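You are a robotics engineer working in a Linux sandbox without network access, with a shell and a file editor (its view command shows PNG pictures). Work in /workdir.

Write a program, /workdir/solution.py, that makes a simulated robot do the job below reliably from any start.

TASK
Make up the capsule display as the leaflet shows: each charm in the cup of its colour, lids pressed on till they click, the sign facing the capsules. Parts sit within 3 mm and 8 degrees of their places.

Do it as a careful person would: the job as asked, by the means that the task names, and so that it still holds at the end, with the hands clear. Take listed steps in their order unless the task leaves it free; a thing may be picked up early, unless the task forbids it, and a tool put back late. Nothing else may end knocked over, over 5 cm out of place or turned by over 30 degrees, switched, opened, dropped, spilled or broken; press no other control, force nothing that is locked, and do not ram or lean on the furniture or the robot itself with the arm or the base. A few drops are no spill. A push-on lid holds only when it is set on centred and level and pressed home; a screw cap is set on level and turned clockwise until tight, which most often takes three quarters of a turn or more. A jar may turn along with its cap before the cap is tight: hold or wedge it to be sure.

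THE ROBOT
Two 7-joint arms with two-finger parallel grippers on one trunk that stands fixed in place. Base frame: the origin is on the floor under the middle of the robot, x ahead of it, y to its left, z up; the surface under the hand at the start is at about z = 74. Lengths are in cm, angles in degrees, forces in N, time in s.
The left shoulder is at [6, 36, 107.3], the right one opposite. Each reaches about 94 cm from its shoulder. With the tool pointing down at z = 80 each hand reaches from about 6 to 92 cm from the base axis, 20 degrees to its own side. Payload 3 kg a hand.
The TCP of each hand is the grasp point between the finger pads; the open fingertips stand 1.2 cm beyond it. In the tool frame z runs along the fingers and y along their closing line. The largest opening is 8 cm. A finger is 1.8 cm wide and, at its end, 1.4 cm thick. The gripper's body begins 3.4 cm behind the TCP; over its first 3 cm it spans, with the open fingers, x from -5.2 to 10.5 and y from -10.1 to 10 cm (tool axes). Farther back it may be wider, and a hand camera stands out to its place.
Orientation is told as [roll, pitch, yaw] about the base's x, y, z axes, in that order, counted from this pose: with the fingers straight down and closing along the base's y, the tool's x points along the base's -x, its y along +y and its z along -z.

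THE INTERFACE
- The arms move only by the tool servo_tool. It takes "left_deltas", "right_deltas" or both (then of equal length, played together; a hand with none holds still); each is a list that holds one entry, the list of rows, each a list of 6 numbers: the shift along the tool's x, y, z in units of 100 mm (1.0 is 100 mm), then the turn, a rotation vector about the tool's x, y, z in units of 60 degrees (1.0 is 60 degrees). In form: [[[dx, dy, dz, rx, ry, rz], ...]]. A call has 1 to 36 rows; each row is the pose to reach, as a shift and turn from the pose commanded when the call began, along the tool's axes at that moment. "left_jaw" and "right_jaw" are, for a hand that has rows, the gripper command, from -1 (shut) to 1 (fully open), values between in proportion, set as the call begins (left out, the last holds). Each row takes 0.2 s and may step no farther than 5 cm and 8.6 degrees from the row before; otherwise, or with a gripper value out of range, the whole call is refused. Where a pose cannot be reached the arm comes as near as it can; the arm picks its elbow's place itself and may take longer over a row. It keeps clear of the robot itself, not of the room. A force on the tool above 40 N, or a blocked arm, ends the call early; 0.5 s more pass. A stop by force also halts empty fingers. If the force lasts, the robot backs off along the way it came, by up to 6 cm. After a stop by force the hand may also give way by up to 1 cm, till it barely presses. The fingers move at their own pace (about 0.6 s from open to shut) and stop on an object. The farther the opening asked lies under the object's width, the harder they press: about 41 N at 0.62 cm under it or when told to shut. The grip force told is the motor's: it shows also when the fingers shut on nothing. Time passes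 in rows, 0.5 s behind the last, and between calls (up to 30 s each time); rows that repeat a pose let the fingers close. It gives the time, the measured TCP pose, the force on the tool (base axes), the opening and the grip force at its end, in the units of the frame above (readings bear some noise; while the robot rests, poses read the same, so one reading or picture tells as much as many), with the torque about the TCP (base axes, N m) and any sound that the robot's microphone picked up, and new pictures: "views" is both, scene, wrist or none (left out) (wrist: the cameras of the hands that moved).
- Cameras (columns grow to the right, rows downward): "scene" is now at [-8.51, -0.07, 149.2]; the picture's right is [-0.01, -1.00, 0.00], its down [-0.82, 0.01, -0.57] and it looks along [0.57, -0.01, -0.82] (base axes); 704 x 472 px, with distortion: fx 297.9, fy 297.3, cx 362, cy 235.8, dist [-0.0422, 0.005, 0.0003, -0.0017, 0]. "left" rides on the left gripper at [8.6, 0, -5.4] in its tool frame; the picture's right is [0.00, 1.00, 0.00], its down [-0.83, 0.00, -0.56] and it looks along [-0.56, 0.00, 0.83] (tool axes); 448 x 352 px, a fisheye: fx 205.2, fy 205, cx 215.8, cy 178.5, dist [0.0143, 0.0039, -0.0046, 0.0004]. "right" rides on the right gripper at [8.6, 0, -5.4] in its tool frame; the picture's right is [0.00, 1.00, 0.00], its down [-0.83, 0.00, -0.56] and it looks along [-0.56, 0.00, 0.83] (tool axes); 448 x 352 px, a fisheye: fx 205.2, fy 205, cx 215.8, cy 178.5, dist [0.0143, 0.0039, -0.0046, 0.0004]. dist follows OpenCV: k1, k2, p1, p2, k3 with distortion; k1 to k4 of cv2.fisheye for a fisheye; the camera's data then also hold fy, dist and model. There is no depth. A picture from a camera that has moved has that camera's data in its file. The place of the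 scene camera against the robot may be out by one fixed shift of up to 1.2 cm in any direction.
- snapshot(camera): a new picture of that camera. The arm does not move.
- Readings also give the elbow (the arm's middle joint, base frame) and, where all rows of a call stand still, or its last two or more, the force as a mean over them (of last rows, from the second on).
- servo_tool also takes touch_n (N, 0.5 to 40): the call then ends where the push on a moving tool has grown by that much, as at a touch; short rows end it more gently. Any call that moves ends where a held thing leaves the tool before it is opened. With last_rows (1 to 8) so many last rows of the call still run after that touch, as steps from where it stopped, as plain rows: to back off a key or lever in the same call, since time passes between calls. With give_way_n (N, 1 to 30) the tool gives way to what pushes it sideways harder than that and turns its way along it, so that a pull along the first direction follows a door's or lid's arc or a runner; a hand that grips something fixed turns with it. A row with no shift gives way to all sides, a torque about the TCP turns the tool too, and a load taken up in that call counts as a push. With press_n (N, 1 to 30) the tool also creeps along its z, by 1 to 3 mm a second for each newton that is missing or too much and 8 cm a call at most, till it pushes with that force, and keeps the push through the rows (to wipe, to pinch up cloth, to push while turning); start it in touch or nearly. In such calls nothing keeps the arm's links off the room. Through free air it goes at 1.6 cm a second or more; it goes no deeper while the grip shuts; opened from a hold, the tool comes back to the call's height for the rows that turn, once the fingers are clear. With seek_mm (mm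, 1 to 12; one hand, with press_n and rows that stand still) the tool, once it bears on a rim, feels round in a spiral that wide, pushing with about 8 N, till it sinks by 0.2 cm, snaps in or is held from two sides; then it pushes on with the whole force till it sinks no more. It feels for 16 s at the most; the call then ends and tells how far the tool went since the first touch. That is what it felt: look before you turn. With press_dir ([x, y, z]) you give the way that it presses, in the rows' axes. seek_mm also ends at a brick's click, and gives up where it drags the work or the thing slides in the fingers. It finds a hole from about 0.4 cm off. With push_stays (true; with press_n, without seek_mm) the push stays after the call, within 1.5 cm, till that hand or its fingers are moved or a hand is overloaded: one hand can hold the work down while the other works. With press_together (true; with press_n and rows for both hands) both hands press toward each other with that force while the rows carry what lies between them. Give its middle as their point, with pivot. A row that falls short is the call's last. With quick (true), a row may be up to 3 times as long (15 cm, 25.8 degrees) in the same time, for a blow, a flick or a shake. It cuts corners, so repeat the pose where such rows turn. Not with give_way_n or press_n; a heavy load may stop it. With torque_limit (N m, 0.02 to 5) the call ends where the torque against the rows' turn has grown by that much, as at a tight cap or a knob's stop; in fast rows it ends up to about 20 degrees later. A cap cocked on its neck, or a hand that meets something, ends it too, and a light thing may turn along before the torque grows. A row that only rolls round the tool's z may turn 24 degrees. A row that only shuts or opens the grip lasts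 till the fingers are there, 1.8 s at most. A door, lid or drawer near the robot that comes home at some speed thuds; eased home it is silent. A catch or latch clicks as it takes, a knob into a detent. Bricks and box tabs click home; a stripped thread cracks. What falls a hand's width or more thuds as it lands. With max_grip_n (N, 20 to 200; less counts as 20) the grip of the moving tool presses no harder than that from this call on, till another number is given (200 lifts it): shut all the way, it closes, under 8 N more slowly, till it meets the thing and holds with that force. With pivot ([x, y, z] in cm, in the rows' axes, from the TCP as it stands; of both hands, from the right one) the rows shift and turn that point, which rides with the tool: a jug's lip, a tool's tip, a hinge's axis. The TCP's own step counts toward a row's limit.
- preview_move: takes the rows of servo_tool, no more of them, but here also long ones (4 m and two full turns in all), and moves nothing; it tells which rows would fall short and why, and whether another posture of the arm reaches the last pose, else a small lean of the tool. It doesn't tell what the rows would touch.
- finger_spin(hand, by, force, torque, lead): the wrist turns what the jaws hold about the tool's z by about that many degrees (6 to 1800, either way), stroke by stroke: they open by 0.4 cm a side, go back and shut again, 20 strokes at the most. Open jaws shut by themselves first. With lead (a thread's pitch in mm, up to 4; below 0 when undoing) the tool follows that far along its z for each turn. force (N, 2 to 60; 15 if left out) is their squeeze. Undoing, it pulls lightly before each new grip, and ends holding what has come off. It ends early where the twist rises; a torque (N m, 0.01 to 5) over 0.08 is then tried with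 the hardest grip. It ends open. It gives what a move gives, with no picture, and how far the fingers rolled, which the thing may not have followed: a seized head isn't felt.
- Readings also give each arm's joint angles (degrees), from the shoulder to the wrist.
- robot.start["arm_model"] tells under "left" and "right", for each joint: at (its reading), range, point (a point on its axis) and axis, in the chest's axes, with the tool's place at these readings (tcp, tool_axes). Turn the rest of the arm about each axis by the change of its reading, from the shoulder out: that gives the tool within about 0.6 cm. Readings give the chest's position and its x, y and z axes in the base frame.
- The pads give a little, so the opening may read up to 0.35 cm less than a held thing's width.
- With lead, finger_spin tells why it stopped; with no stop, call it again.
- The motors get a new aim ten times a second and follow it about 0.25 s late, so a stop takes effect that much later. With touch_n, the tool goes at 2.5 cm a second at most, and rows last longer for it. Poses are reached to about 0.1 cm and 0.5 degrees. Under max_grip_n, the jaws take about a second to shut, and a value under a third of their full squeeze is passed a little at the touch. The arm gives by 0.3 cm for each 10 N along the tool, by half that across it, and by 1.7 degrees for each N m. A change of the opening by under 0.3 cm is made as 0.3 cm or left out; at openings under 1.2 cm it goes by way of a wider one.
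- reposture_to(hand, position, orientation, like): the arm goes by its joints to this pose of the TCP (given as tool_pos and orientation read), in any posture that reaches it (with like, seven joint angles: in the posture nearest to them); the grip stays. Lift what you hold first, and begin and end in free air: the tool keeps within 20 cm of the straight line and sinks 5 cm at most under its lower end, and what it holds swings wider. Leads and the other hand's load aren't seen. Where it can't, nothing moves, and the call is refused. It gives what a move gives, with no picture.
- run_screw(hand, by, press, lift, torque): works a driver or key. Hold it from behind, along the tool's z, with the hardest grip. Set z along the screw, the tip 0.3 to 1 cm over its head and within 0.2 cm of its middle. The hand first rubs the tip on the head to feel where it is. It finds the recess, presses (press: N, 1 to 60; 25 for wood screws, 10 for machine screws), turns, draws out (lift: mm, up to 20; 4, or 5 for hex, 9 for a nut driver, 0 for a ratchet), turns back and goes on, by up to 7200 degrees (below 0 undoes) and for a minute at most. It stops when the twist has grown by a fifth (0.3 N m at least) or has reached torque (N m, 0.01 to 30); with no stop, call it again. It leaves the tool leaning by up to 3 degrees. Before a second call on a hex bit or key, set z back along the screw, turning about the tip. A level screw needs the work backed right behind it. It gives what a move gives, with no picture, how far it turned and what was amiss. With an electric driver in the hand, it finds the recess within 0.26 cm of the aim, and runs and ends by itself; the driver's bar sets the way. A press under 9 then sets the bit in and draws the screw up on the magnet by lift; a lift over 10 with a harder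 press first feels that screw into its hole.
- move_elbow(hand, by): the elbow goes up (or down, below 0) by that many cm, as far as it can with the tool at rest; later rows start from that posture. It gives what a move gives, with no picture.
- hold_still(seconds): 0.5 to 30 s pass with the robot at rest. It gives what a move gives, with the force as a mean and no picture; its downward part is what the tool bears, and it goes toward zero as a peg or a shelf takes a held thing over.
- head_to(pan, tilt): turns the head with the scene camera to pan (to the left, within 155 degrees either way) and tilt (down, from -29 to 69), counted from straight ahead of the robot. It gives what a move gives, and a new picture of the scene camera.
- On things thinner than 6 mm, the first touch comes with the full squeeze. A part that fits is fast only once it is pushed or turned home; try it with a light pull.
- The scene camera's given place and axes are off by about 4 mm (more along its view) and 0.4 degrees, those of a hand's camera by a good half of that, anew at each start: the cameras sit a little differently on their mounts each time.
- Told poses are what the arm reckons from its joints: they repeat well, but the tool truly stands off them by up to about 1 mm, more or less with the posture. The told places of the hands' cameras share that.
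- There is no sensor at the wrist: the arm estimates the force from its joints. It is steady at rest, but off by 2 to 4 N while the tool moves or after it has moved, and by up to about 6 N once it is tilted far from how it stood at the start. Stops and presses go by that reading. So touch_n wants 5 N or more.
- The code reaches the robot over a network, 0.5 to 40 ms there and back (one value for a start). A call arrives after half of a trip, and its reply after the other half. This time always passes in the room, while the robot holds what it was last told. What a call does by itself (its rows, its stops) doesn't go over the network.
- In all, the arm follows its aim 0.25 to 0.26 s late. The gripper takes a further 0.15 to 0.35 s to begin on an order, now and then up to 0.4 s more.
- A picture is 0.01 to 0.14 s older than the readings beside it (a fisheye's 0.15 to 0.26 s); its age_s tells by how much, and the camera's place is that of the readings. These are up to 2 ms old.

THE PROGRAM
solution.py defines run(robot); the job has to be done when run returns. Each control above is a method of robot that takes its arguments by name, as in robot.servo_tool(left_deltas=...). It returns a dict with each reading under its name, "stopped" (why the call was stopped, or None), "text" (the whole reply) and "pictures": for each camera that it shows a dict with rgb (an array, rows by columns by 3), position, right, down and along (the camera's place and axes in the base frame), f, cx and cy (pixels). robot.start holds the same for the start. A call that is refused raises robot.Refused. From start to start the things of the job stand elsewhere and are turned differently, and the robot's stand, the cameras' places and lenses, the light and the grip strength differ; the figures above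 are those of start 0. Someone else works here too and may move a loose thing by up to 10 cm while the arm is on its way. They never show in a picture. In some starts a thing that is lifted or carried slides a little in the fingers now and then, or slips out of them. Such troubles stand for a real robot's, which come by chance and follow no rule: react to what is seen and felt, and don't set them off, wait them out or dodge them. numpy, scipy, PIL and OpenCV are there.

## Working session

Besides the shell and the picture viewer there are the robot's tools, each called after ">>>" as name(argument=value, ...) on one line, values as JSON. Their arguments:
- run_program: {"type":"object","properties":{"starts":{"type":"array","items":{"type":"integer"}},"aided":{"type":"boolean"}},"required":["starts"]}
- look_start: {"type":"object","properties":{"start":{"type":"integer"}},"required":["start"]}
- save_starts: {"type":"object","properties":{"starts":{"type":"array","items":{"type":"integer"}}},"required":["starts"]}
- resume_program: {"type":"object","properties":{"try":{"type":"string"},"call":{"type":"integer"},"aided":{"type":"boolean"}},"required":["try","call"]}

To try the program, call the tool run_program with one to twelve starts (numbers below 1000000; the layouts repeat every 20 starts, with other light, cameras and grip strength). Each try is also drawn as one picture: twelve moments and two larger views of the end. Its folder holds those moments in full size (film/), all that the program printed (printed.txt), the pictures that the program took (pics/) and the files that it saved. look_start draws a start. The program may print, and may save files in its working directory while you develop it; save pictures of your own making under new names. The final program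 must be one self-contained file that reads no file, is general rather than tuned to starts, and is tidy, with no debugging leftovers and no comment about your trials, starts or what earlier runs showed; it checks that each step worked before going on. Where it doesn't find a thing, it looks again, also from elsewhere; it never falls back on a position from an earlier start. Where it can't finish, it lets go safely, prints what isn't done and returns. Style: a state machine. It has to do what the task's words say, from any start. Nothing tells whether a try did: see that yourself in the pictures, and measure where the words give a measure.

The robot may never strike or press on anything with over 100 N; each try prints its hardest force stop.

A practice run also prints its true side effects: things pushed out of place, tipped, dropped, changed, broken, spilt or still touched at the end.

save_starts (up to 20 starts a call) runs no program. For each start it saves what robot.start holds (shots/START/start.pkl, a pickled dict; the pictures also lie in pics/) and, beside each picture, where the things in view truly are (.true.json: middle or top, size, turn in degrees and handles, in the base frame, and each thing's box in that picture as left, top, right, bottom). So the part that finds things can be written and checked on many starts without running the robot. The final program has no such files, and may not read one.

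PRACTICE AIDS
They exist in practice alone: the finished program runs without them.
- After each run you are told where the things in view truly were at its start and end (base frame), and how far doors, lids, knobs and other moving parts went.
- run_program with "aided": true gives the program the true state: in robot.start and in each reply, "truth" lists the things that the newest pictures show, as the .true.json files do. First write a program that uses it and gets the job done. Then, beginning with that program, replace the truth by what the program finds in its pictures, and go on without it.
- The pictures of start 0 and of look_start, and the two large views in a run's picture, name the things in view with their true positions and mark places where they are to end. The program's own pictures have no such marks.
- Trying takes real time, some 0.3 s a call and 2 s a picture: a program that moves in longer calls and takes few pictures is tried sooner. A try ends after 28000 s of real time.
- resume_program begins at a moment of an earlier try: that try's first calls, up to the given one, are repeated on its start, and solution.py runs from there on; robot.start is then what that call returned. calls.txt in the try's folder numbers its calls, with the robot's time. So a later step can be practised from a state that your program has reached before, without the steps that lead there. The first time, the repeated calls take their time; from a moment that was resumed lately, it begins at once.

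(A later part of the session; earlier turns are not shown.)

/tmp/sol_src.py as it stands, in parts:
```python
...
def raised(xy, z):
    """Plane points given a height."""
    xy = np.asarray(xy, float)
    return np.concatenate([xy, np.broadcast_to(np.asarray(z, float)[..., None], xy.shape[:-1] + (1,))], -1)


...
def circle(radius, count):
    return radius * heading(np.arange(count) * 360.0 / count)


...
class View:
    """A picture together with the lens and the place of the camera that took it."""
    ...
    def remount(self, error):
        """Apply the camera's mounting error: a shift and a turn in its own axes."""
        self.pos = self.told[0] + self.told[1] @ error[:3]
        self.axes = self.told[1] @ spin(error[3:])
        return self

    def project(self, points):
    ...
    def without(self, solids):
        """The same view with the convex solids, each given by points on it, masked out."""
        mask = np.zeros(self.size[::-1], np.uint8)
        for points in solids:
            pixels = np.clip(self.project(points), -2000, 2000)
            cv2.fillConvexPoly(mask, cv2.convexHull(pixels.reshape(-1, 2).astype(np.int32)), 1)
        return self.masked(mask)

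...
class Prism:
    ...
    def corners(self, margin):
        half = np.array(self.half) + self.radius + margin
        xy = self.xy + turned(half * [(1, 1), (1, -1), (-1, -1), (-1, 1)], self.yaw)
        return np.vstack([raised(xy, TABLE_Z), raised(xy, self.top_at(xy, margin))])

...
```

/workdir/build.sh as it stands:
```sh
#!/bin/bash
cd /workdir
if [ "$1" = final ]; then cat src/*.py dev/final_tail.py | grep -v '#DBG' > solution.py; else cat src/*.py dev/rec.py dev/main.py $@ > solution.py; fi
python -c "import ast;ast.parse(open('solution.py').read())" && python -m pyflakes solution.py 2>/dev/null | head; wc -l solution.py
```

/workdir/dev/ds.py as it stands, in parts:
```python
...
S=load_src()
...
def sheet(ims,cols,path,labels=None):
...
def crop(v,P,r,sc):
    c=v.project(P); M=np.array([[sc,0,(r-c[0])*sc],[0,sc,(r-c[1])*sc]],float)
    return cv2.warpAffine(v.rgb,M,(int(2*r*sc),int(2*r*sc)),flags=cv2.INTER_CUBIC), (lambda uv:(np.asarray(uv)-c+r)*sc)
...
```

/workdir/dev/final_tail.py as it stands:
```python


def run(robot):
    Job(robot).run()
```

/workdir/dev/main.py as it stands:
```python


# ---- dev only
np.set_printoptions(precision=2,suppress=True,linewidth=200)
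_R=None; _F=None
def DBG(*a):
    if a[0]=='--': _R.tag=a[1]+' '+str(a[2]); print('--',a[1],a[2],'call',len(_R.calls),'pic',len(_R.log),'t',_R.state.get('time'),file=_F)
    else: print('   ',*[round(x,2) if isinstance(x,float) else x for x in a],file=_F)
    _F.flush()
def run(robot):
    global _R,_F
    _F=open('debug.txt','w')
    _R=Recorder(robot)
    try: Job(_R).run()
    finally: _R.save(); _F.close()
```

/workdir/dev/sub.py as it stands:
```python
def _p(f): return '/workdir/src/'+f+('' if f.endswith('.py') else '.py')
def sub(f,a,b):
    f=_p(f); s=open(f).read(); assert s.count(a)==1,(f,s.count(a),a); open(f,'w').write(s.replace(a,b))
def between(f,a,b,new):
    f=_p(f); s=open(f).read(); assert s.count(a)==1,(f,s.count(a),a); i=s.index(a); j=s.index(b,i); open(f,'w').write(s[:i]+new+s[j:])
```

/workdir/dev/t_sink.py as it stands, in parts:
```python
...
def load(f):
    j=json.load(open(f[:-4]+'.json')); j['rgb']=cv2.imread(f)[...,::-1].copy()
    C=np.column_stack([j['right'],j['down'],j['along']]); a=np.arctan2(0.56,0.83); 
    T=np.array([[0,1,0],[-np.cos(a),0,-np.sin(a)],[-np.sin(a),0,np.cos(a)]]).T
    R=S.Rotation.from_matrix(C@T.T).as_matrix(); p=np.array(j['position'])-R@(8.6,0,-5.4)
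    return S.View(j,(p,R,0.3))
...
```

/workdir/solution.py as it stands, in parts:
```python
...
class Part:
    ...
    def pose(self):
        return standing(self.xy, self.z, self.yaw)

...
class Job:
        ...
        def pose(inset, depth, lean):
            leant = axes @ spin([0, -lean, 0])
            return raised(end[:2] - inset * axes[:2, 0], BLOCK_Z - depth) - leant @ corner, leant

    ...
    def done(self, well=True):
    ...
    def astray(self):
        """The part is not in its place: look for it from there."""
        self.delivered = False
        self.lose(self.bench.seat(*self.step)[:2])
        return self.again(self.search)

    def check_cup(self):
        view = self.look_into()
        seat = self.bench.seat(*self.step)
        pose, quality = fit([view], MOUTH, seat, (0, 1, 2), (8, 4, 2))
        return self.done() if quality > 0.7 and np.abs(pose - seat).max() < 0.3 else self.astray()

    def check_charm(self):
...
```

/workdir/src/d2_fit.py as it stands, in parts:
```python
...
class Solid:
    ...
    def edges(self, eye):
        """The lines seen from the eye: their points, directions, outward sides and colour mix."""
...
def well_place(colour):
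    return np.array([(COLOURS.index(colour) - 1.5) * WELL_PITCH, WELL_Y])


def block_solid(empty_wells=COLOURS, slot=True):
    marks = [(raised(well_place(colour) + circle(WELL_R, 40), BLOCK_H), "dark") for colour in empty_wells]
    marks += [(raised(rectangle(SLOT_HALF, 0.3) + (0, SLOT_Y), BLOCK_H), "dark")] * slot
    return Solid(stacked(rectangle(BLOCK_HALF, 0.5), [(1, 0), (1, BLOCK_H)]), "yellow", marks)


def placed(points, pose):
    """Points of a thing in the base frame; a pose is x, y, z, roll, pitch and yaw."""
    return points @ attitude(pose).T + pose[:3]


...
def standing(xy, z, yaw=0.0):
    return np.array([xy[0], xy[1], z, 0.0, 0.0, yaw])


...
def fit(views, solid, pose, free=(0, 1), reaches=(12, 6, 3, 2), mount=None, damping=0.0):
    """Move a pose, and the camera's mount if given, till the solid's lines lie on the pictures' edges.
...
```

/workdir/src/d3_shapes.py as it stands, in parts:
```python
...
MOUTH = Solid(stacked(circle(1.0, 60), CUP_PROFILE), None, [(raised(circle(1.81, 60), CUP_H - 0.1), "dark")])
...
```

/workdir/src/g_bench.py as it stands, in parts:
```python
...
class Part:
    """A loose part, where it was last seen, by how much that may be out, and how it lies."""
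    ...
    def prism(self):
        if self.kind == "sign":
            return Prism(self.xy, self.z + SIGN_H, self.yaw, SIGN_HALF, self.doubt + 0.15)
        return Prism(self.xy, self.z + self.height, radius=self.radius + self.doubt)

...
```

View /workdir/v/a.png

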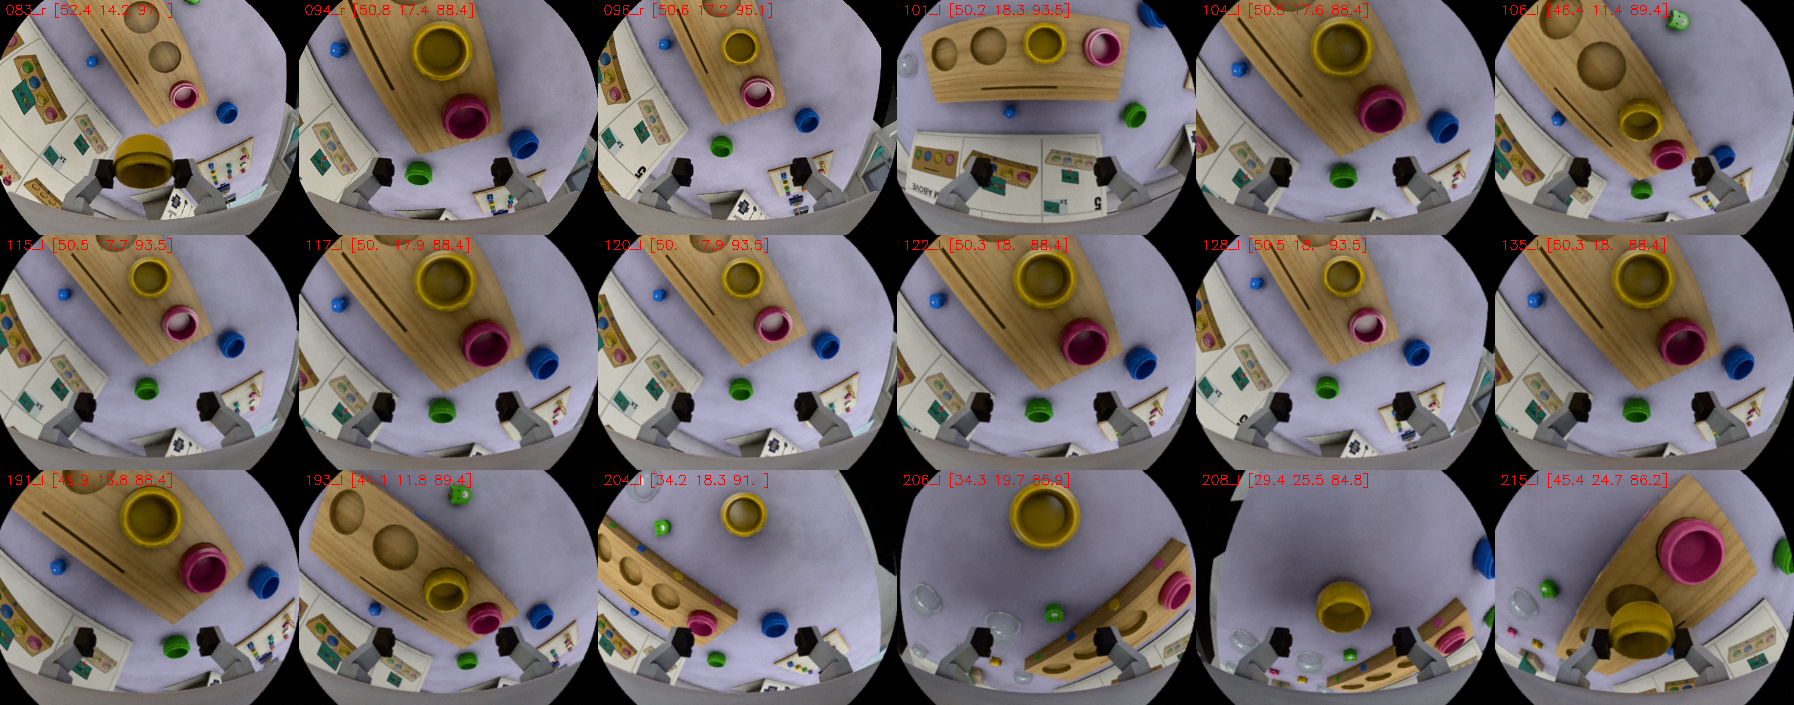

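```bash
cd /workdir/dev && grep -n "def cup_lie" -A24 ../src/g_bench.py | cut -d- -f2- | cut -c1-140; grep -n "^MOUTH" -B1 -A2 ../src/d3_shapes.py | cut -c1-170; cat > t_tmp.py <<'EOF'
from t_sink import *
d='/workdir/runs/051_start80220/pics/'
ims=[];lab=[]
for n,col in (('065_left','pink'),('067_left','pink'),('094_right','yellow'),('104_left','yellow'),('117_left','yellow'),('191_left','yellow')):
    v=load(d+n+'.png'); v=S.View(dict(json.load(open(d+n+'.json')),rgb=v.rgb),(v.tool[0],v.tool[1],8.0))
    b0=S.standing((52.8,15.0),74,-89)
    hide=[S.Part('cup',c,S.placed(S.raised(S.well_place(c),0),b0)[:2],z=S.WELL_Z).prism().corners(0.3) for c in ('pink','yellow')]
    b,q=S.fit([v.without(hide)],S.block_solid(['blue','green']),b0,(0,1,5),(20,10,5,2))
    seat=S.standing(S.placed(S.raised(S.well_place(col),0),b)[:2],S.WELL_Z,b[5])
    p,q2=S.fit([v],S.MOUTH,seat,(0,1,2),(8,4,2))
    print(n,b[[0,1,5]],round(q,2),'cup',(p-seat)[:3],round(q2,2))
    im,f=crop(v,seat[:3]+(0,0,2.7),60,2.5)
    for pts,*_ in S.MOUTH.edges(v.pos-p[:3]):
        for u in f(v.project(S.placed(pts,p))): cv2.circle(im,tuple(int(x) for x in u),1,(255,0,0),-1)
    ims.append(im);lab.append(n)
sheet(ims,6,'/workdir/v/a.png',lab)
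EOF
python t_tmp.py
```

```text
149:def cup_lie(view, part):
    """An upright cup shows its mouth. On the block it may lean into a well, and does not count as upright."""
    if part.z > TABLE_Z:
        return outline_lie(view, part)
    pose = fit([view], CUPS[part.colour], part.pose, (0, 1), (14, 6))[0]
    mouth, quality = fit([view], MOUTH, best_pose(view, MOUTH, pose, [0.0], 0.36), (0, 1), (3, 2))
    inside, rim = view.sample(view.mix("bright"), view.project([raised(mouth[:2] + circle(r, 36), part.z + CUP_H - 0.1)
                                                                for r in (1.5, 1.97)]))
    if quality > 0.35 and np.mean(inside < 0.9 * rim) > 0.75:
        return mouth, "upright"
    pose, quality = fit([view], CUPS[part.colour], pose + (0, 0, CUP_H, 180, 0, 0), (0, 1, 2), (6, 3, 2))
    if quality > 0.7 and abs(pose[2] - part.z - CUP_H) < 0.8:
        return standing(pose, part.z), "inverted"
    return outline_lie(view, part)


def lid_lie(view, part):
    """A lid's size in the picture tells how high its rim is: an inverted one has it on top."""
    if part.z > TABLE_Z:
        pose, quality = fit([view], LID, part.pose, (0, 1, 2), (20, 12, 6, 3))
        return pose, "askew" if quality > 0.35 else None
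    pose, quality = fit([view], LID_RING, part.pose + (0, 0, 0.8, 0, 0, 0), (0, 1, 2), (14, 6, 3, 2))
    if quality < 0.55 or not -0.8 < pose[2] - part.z < 3.2:
        return part.pose, "askew" if quality > 0.3 else None
    if pose[2] > part.z + 1.3:
46-SIGN = Solid([np.insert(SIGN_EDGE, 1, y, axis=1) for y in (SIGN_HALF[1], -SIGN_HALF[1])], "teal")
47:MOUTH = Solid(stacked(circle(1.0, 60), CUP_PROFILE), None, [(raised(circle(1.81, 60), CUP_H - 0.1), "dark")])
48-NECKS = {colour: Solid(MOUTH.rings[1:-1], None, [(raised(circle(radius, 60), CUP_H - 0.1), mix)])
49-         for colour, radius, mix in zip(COLOURS, (2.05, 2.07, 2.05, 2.05), ("pink", "lemon", "blue", "green"))}
065_left [ 52.8   15.21 -90.26] 0.88 cup [-0.24 -0.06  0.29] 1.0
067_left [ 53.33  14.63 -90.59] 0.78 cup [ 0.32  0.79 -0.13] 1.0
094_right [ 53.12  14.94 -89.89] 0.92 cup [-0.02  0.13  0.06] 1.0
104_left [ 52.82  14.74 -90.29] 0.71 cup [-0.19  0.24  0.31] 1.0
117_left [ 52.26  15.04 -89.65] 0.72 cup [-0.13  0.14  0.29] 1.0
191_left [ 52.07  14.12 -88.71] 0.7 cup [-0.04  0.23  0.27] 1.0
```

View /workdir/v/a.png

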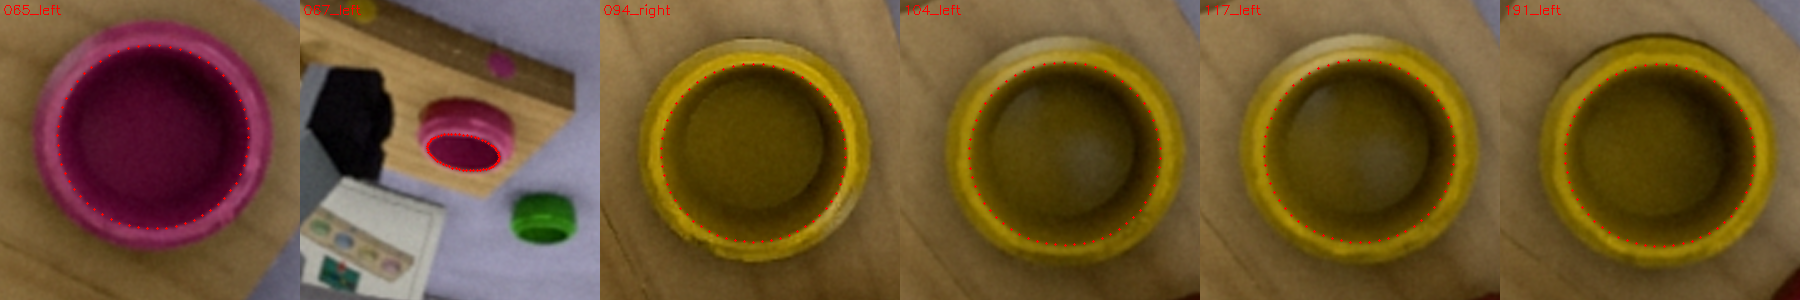

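```bash
cd /workdir/dev && ls ../runs/051_start80220/pics | grep png | head -13 | tr '\n' ' '; cat > t_tmp.py <<'EOF'
from t_sink import *
d='/workdir/runs/051_start80220/pics/'
def V(n,w=8.0):
    v=load(d+n+'.png'); return S.View(dict(json.load(open(d+n+'.json')),rgb=v.rgb),(v.tool[0],v.tool[1],w))
names=sorted(os.path.basename(f)[:-4] for f in glob.glob(d+'*.png'))
M={}
for side in ('left','right'):
    ns=[n for n in names if side in n and n[:3]!='000'][:4]
    vs=[V(n) for n in ns]; mount=np.zeros(6)
    b,q=S.fit(vs,S.block_solid(),S.standing((53,15.2),74,-90),(0,1,5),(8,5,3,2),mount); M[side]=mount
    print(side,ns,b,q,mount)
for n,col in (('065_left','pink'),('094_right','yellow'),('104_left','yellow'),('117_left','yellow')):
    v=V(n).remount(M[n[4:]]); b0=S.standing((53,15.2),74,-90)
    hide=[S.Part('cup',c,S.placed(S.raised(S.well_place(c),0),b0)[:2],z=S.WELL_Z).prism().corners(0.2) for c in ('pink',col)]
    b,q=S.fit([v.without(hide)],S.block_solid(['yellow','blue','green']),b0,(0,1,5),(10,5,2),damping=50.0)
    seat=S.standing(S.placed(S.raised(S.well_place(col),0),b)[:2],S.WELL_Z,b[5])
    p,q2=S.fit([v],S.MOUTH,seat,(0,1,2),(8,4,2))
    print(n,b[[0,1,5]],round(q,2),'cup',(p-seat)[:3],round(q2,2))
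EOF
python t_tmp.py; cd ..; grep -ah "cup in" runs/03[3-9]*/debug.txt runs/04*/debug.txt runs/05*/debug.txt | tr -d '[]' | python -c "
import sys,numpy as np
a=np.array([[float(x) for x in l.split()[2:]] for l in sys.stdin]); g=a[a[:,6]>0.7]
print(len(a),len(g)); print('xy',np.percentile(np.abs(g[:,:2]).max(1),[50,90,99,100]),'z',np.percentile(g[:,2],[0,1,10,50,90,99,100]))"
```

```text
000_left.png 000_right.png 000_scene.png 004_scene.png 007_left.png 009_left.png 012_left.png 014_left.png 020_right.png 022_right.png 025_right.png 027_right.png 031_left.png left ['007_left', '009_left', '012_left', '014_left'] [ 52.94  15.11  74.     0.     0.   -90.02] 1.0 [-0.2   0.1   0.47  0.17  0.24  0.02]
right ['020_right', '022_right', '025_right', '027_right'] [ 52.99  15.12  74.     0.     0.   -90.16] 0.9986842105263158 [ 0.02 -0.37  0.22 -0.75  0.22  0.16]
065_left [ 52.96  15.11 -90.07] 1.0 cup [-0.    0.06 -0.05] 1.0
094_right [ 52.82  15.12 -90.3 ] 0.73 cup [ 0.18 -0.09 -0.31] 1.0
104_left [ 52.93  15.11 -90.04] 1.0 cup [ 0.03  0.05 -0.04] 1.0
117_left [ 52.37  15.39 -89.45] 0.98 cup [ 0.07 -0.04 -0.05] 1.0
225 225
xy [0.07 0.1  0.14 0.16] z [-0.17   -0.1376 -0.09   -0.03    0.01    0.0476  0.09  ]
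```

```bash
cd /workdir/dev && python - <<'EOF'
src=open('t_tmp.py').read().split("for n,col in")[0]
exec(src)
b0=S.standing((52.96,15.11),74,-90.07)
for n,w in (('020_right',8),('022_right',8),('025_right',8),('027_right',8),('081_right',4.6),('083_right',4.6),('094_right',8),('096_right',8)):
    v=V(n,w); mount=M['right'].copy(); v.remount(mount)
    hide=[S.Part('cup',c,S.placed(S.raised(S.well_place(c),0),b0)[:2],z=S.WELL_Z).prism().corners(0.3) for c in (('pink','yellow') if n>'09' else ('pink',) if n>'08' else ())]
    if w<8: hide.append(v.tool[0]+np.vstack([S.raised(S.circle(2.6,12),z) for z in (0,-3)]))
    sol=S.block_solid(['blue','green']+['yellow']*(n<'09'))
    b,q=S.fit([v.without(hide)],sol,b0,(0,1,2,5),(10,5,3,2))
    j=json.load(open(d+n+'.json'))
    print(n,j['position'],j['age_s'],'tool z',v.tool[1][:,2],'block off',(b-b0)[[0,1,2,5]],round(q,2))
EOF
```

```text
left ['007_left', '009_left', '012_left', '014_left'] [ 52.94  15.11  74.     0.     0.   -90.02] 1.0 [-0.2   0.1   0.47  0.17  0.24  0.02]
right ['020_right', '022_right', '025_right', '027_right'] [ 52.99  15.12  74.     0.     0.   -90.16] 0.9986842105263158 [ 0.02 -0.37  0.22 -0.75  0.22  0.16]
020_right [49.45, 7.07, 97.07] 0.194 tool z [-0. -0. -1.] block off [ 0.03 -0.01 -0.03 -0.12] 1.0
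022_right [49.33, 23.18, 91.04] 0.207 tool z [ 0.01 -0.   -1.  ] block off [ 0.03  0.03  0.03 -0.14] 1.0
025_right [56.37, 23.07, 91.16] 0.191 tool z [-0. -0. -1.] block off [ 0.03  0.02  0.02 -0.05] 1.0
027_right [56.32, 7.07, 91.06] 0.194 tool z [-0. -0. -1.] block off [ 0.03  0.01 -0.04 -0.1 ] 1.0
081_right [46.85, 11.02, 86.0] 0.198 tool z [ 0.    0.01 -1.  ] block off [ 0.07 -0.14 -0.24 -0.5 ] 0.9
083_right [52.41, 14.21, 97.01] 0.204 tool z [ 0.    0.01 -1.  ] block off [ 0.03 -0.07 -0.23 -0.23] 1.0
094_right [50.78, 17.45, 88.38] 0.189 tool z [ 0.  0. -1.] block off [ 0.01 -0.09 -0.28 -0.27] 1.0
096_right [50.64, 17.24, 95.08] 0.204 tool z [ 0.  0. -1.] block off [ 0.02 -0.09 -0.31 -0.25] 1.0
```

```bash
cd /workdir && cat > dev/ed.py <<'EOF'
from sub import *
sub('i_job','''    def check_cup(self):
''','''    def check_cup(self):
        """A cup that has caught on the rim of its well stands high or off the middle."""
''')
sub('i_job','''        return self.done() if quality > 0.7 and np.abs(pose - seat).max() < 0.3 else self.astray()
''','''        seated = quality > 0.7 and np.abs(pose - seat)[:2].max() < 0.35 and -0.8 < pose[2] - seat[2] < 0.3
        return self.done() if seated else self.astray()
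''')
EOF
cd dev && python ed.py && cd .. && ./build.sh final && python dev/lint.py | head -1 && awk 'length>120' solution.py | wc -l; grep -c DBG solution.py
```

```text
2133 solution.py
unused globals []
0
0
```

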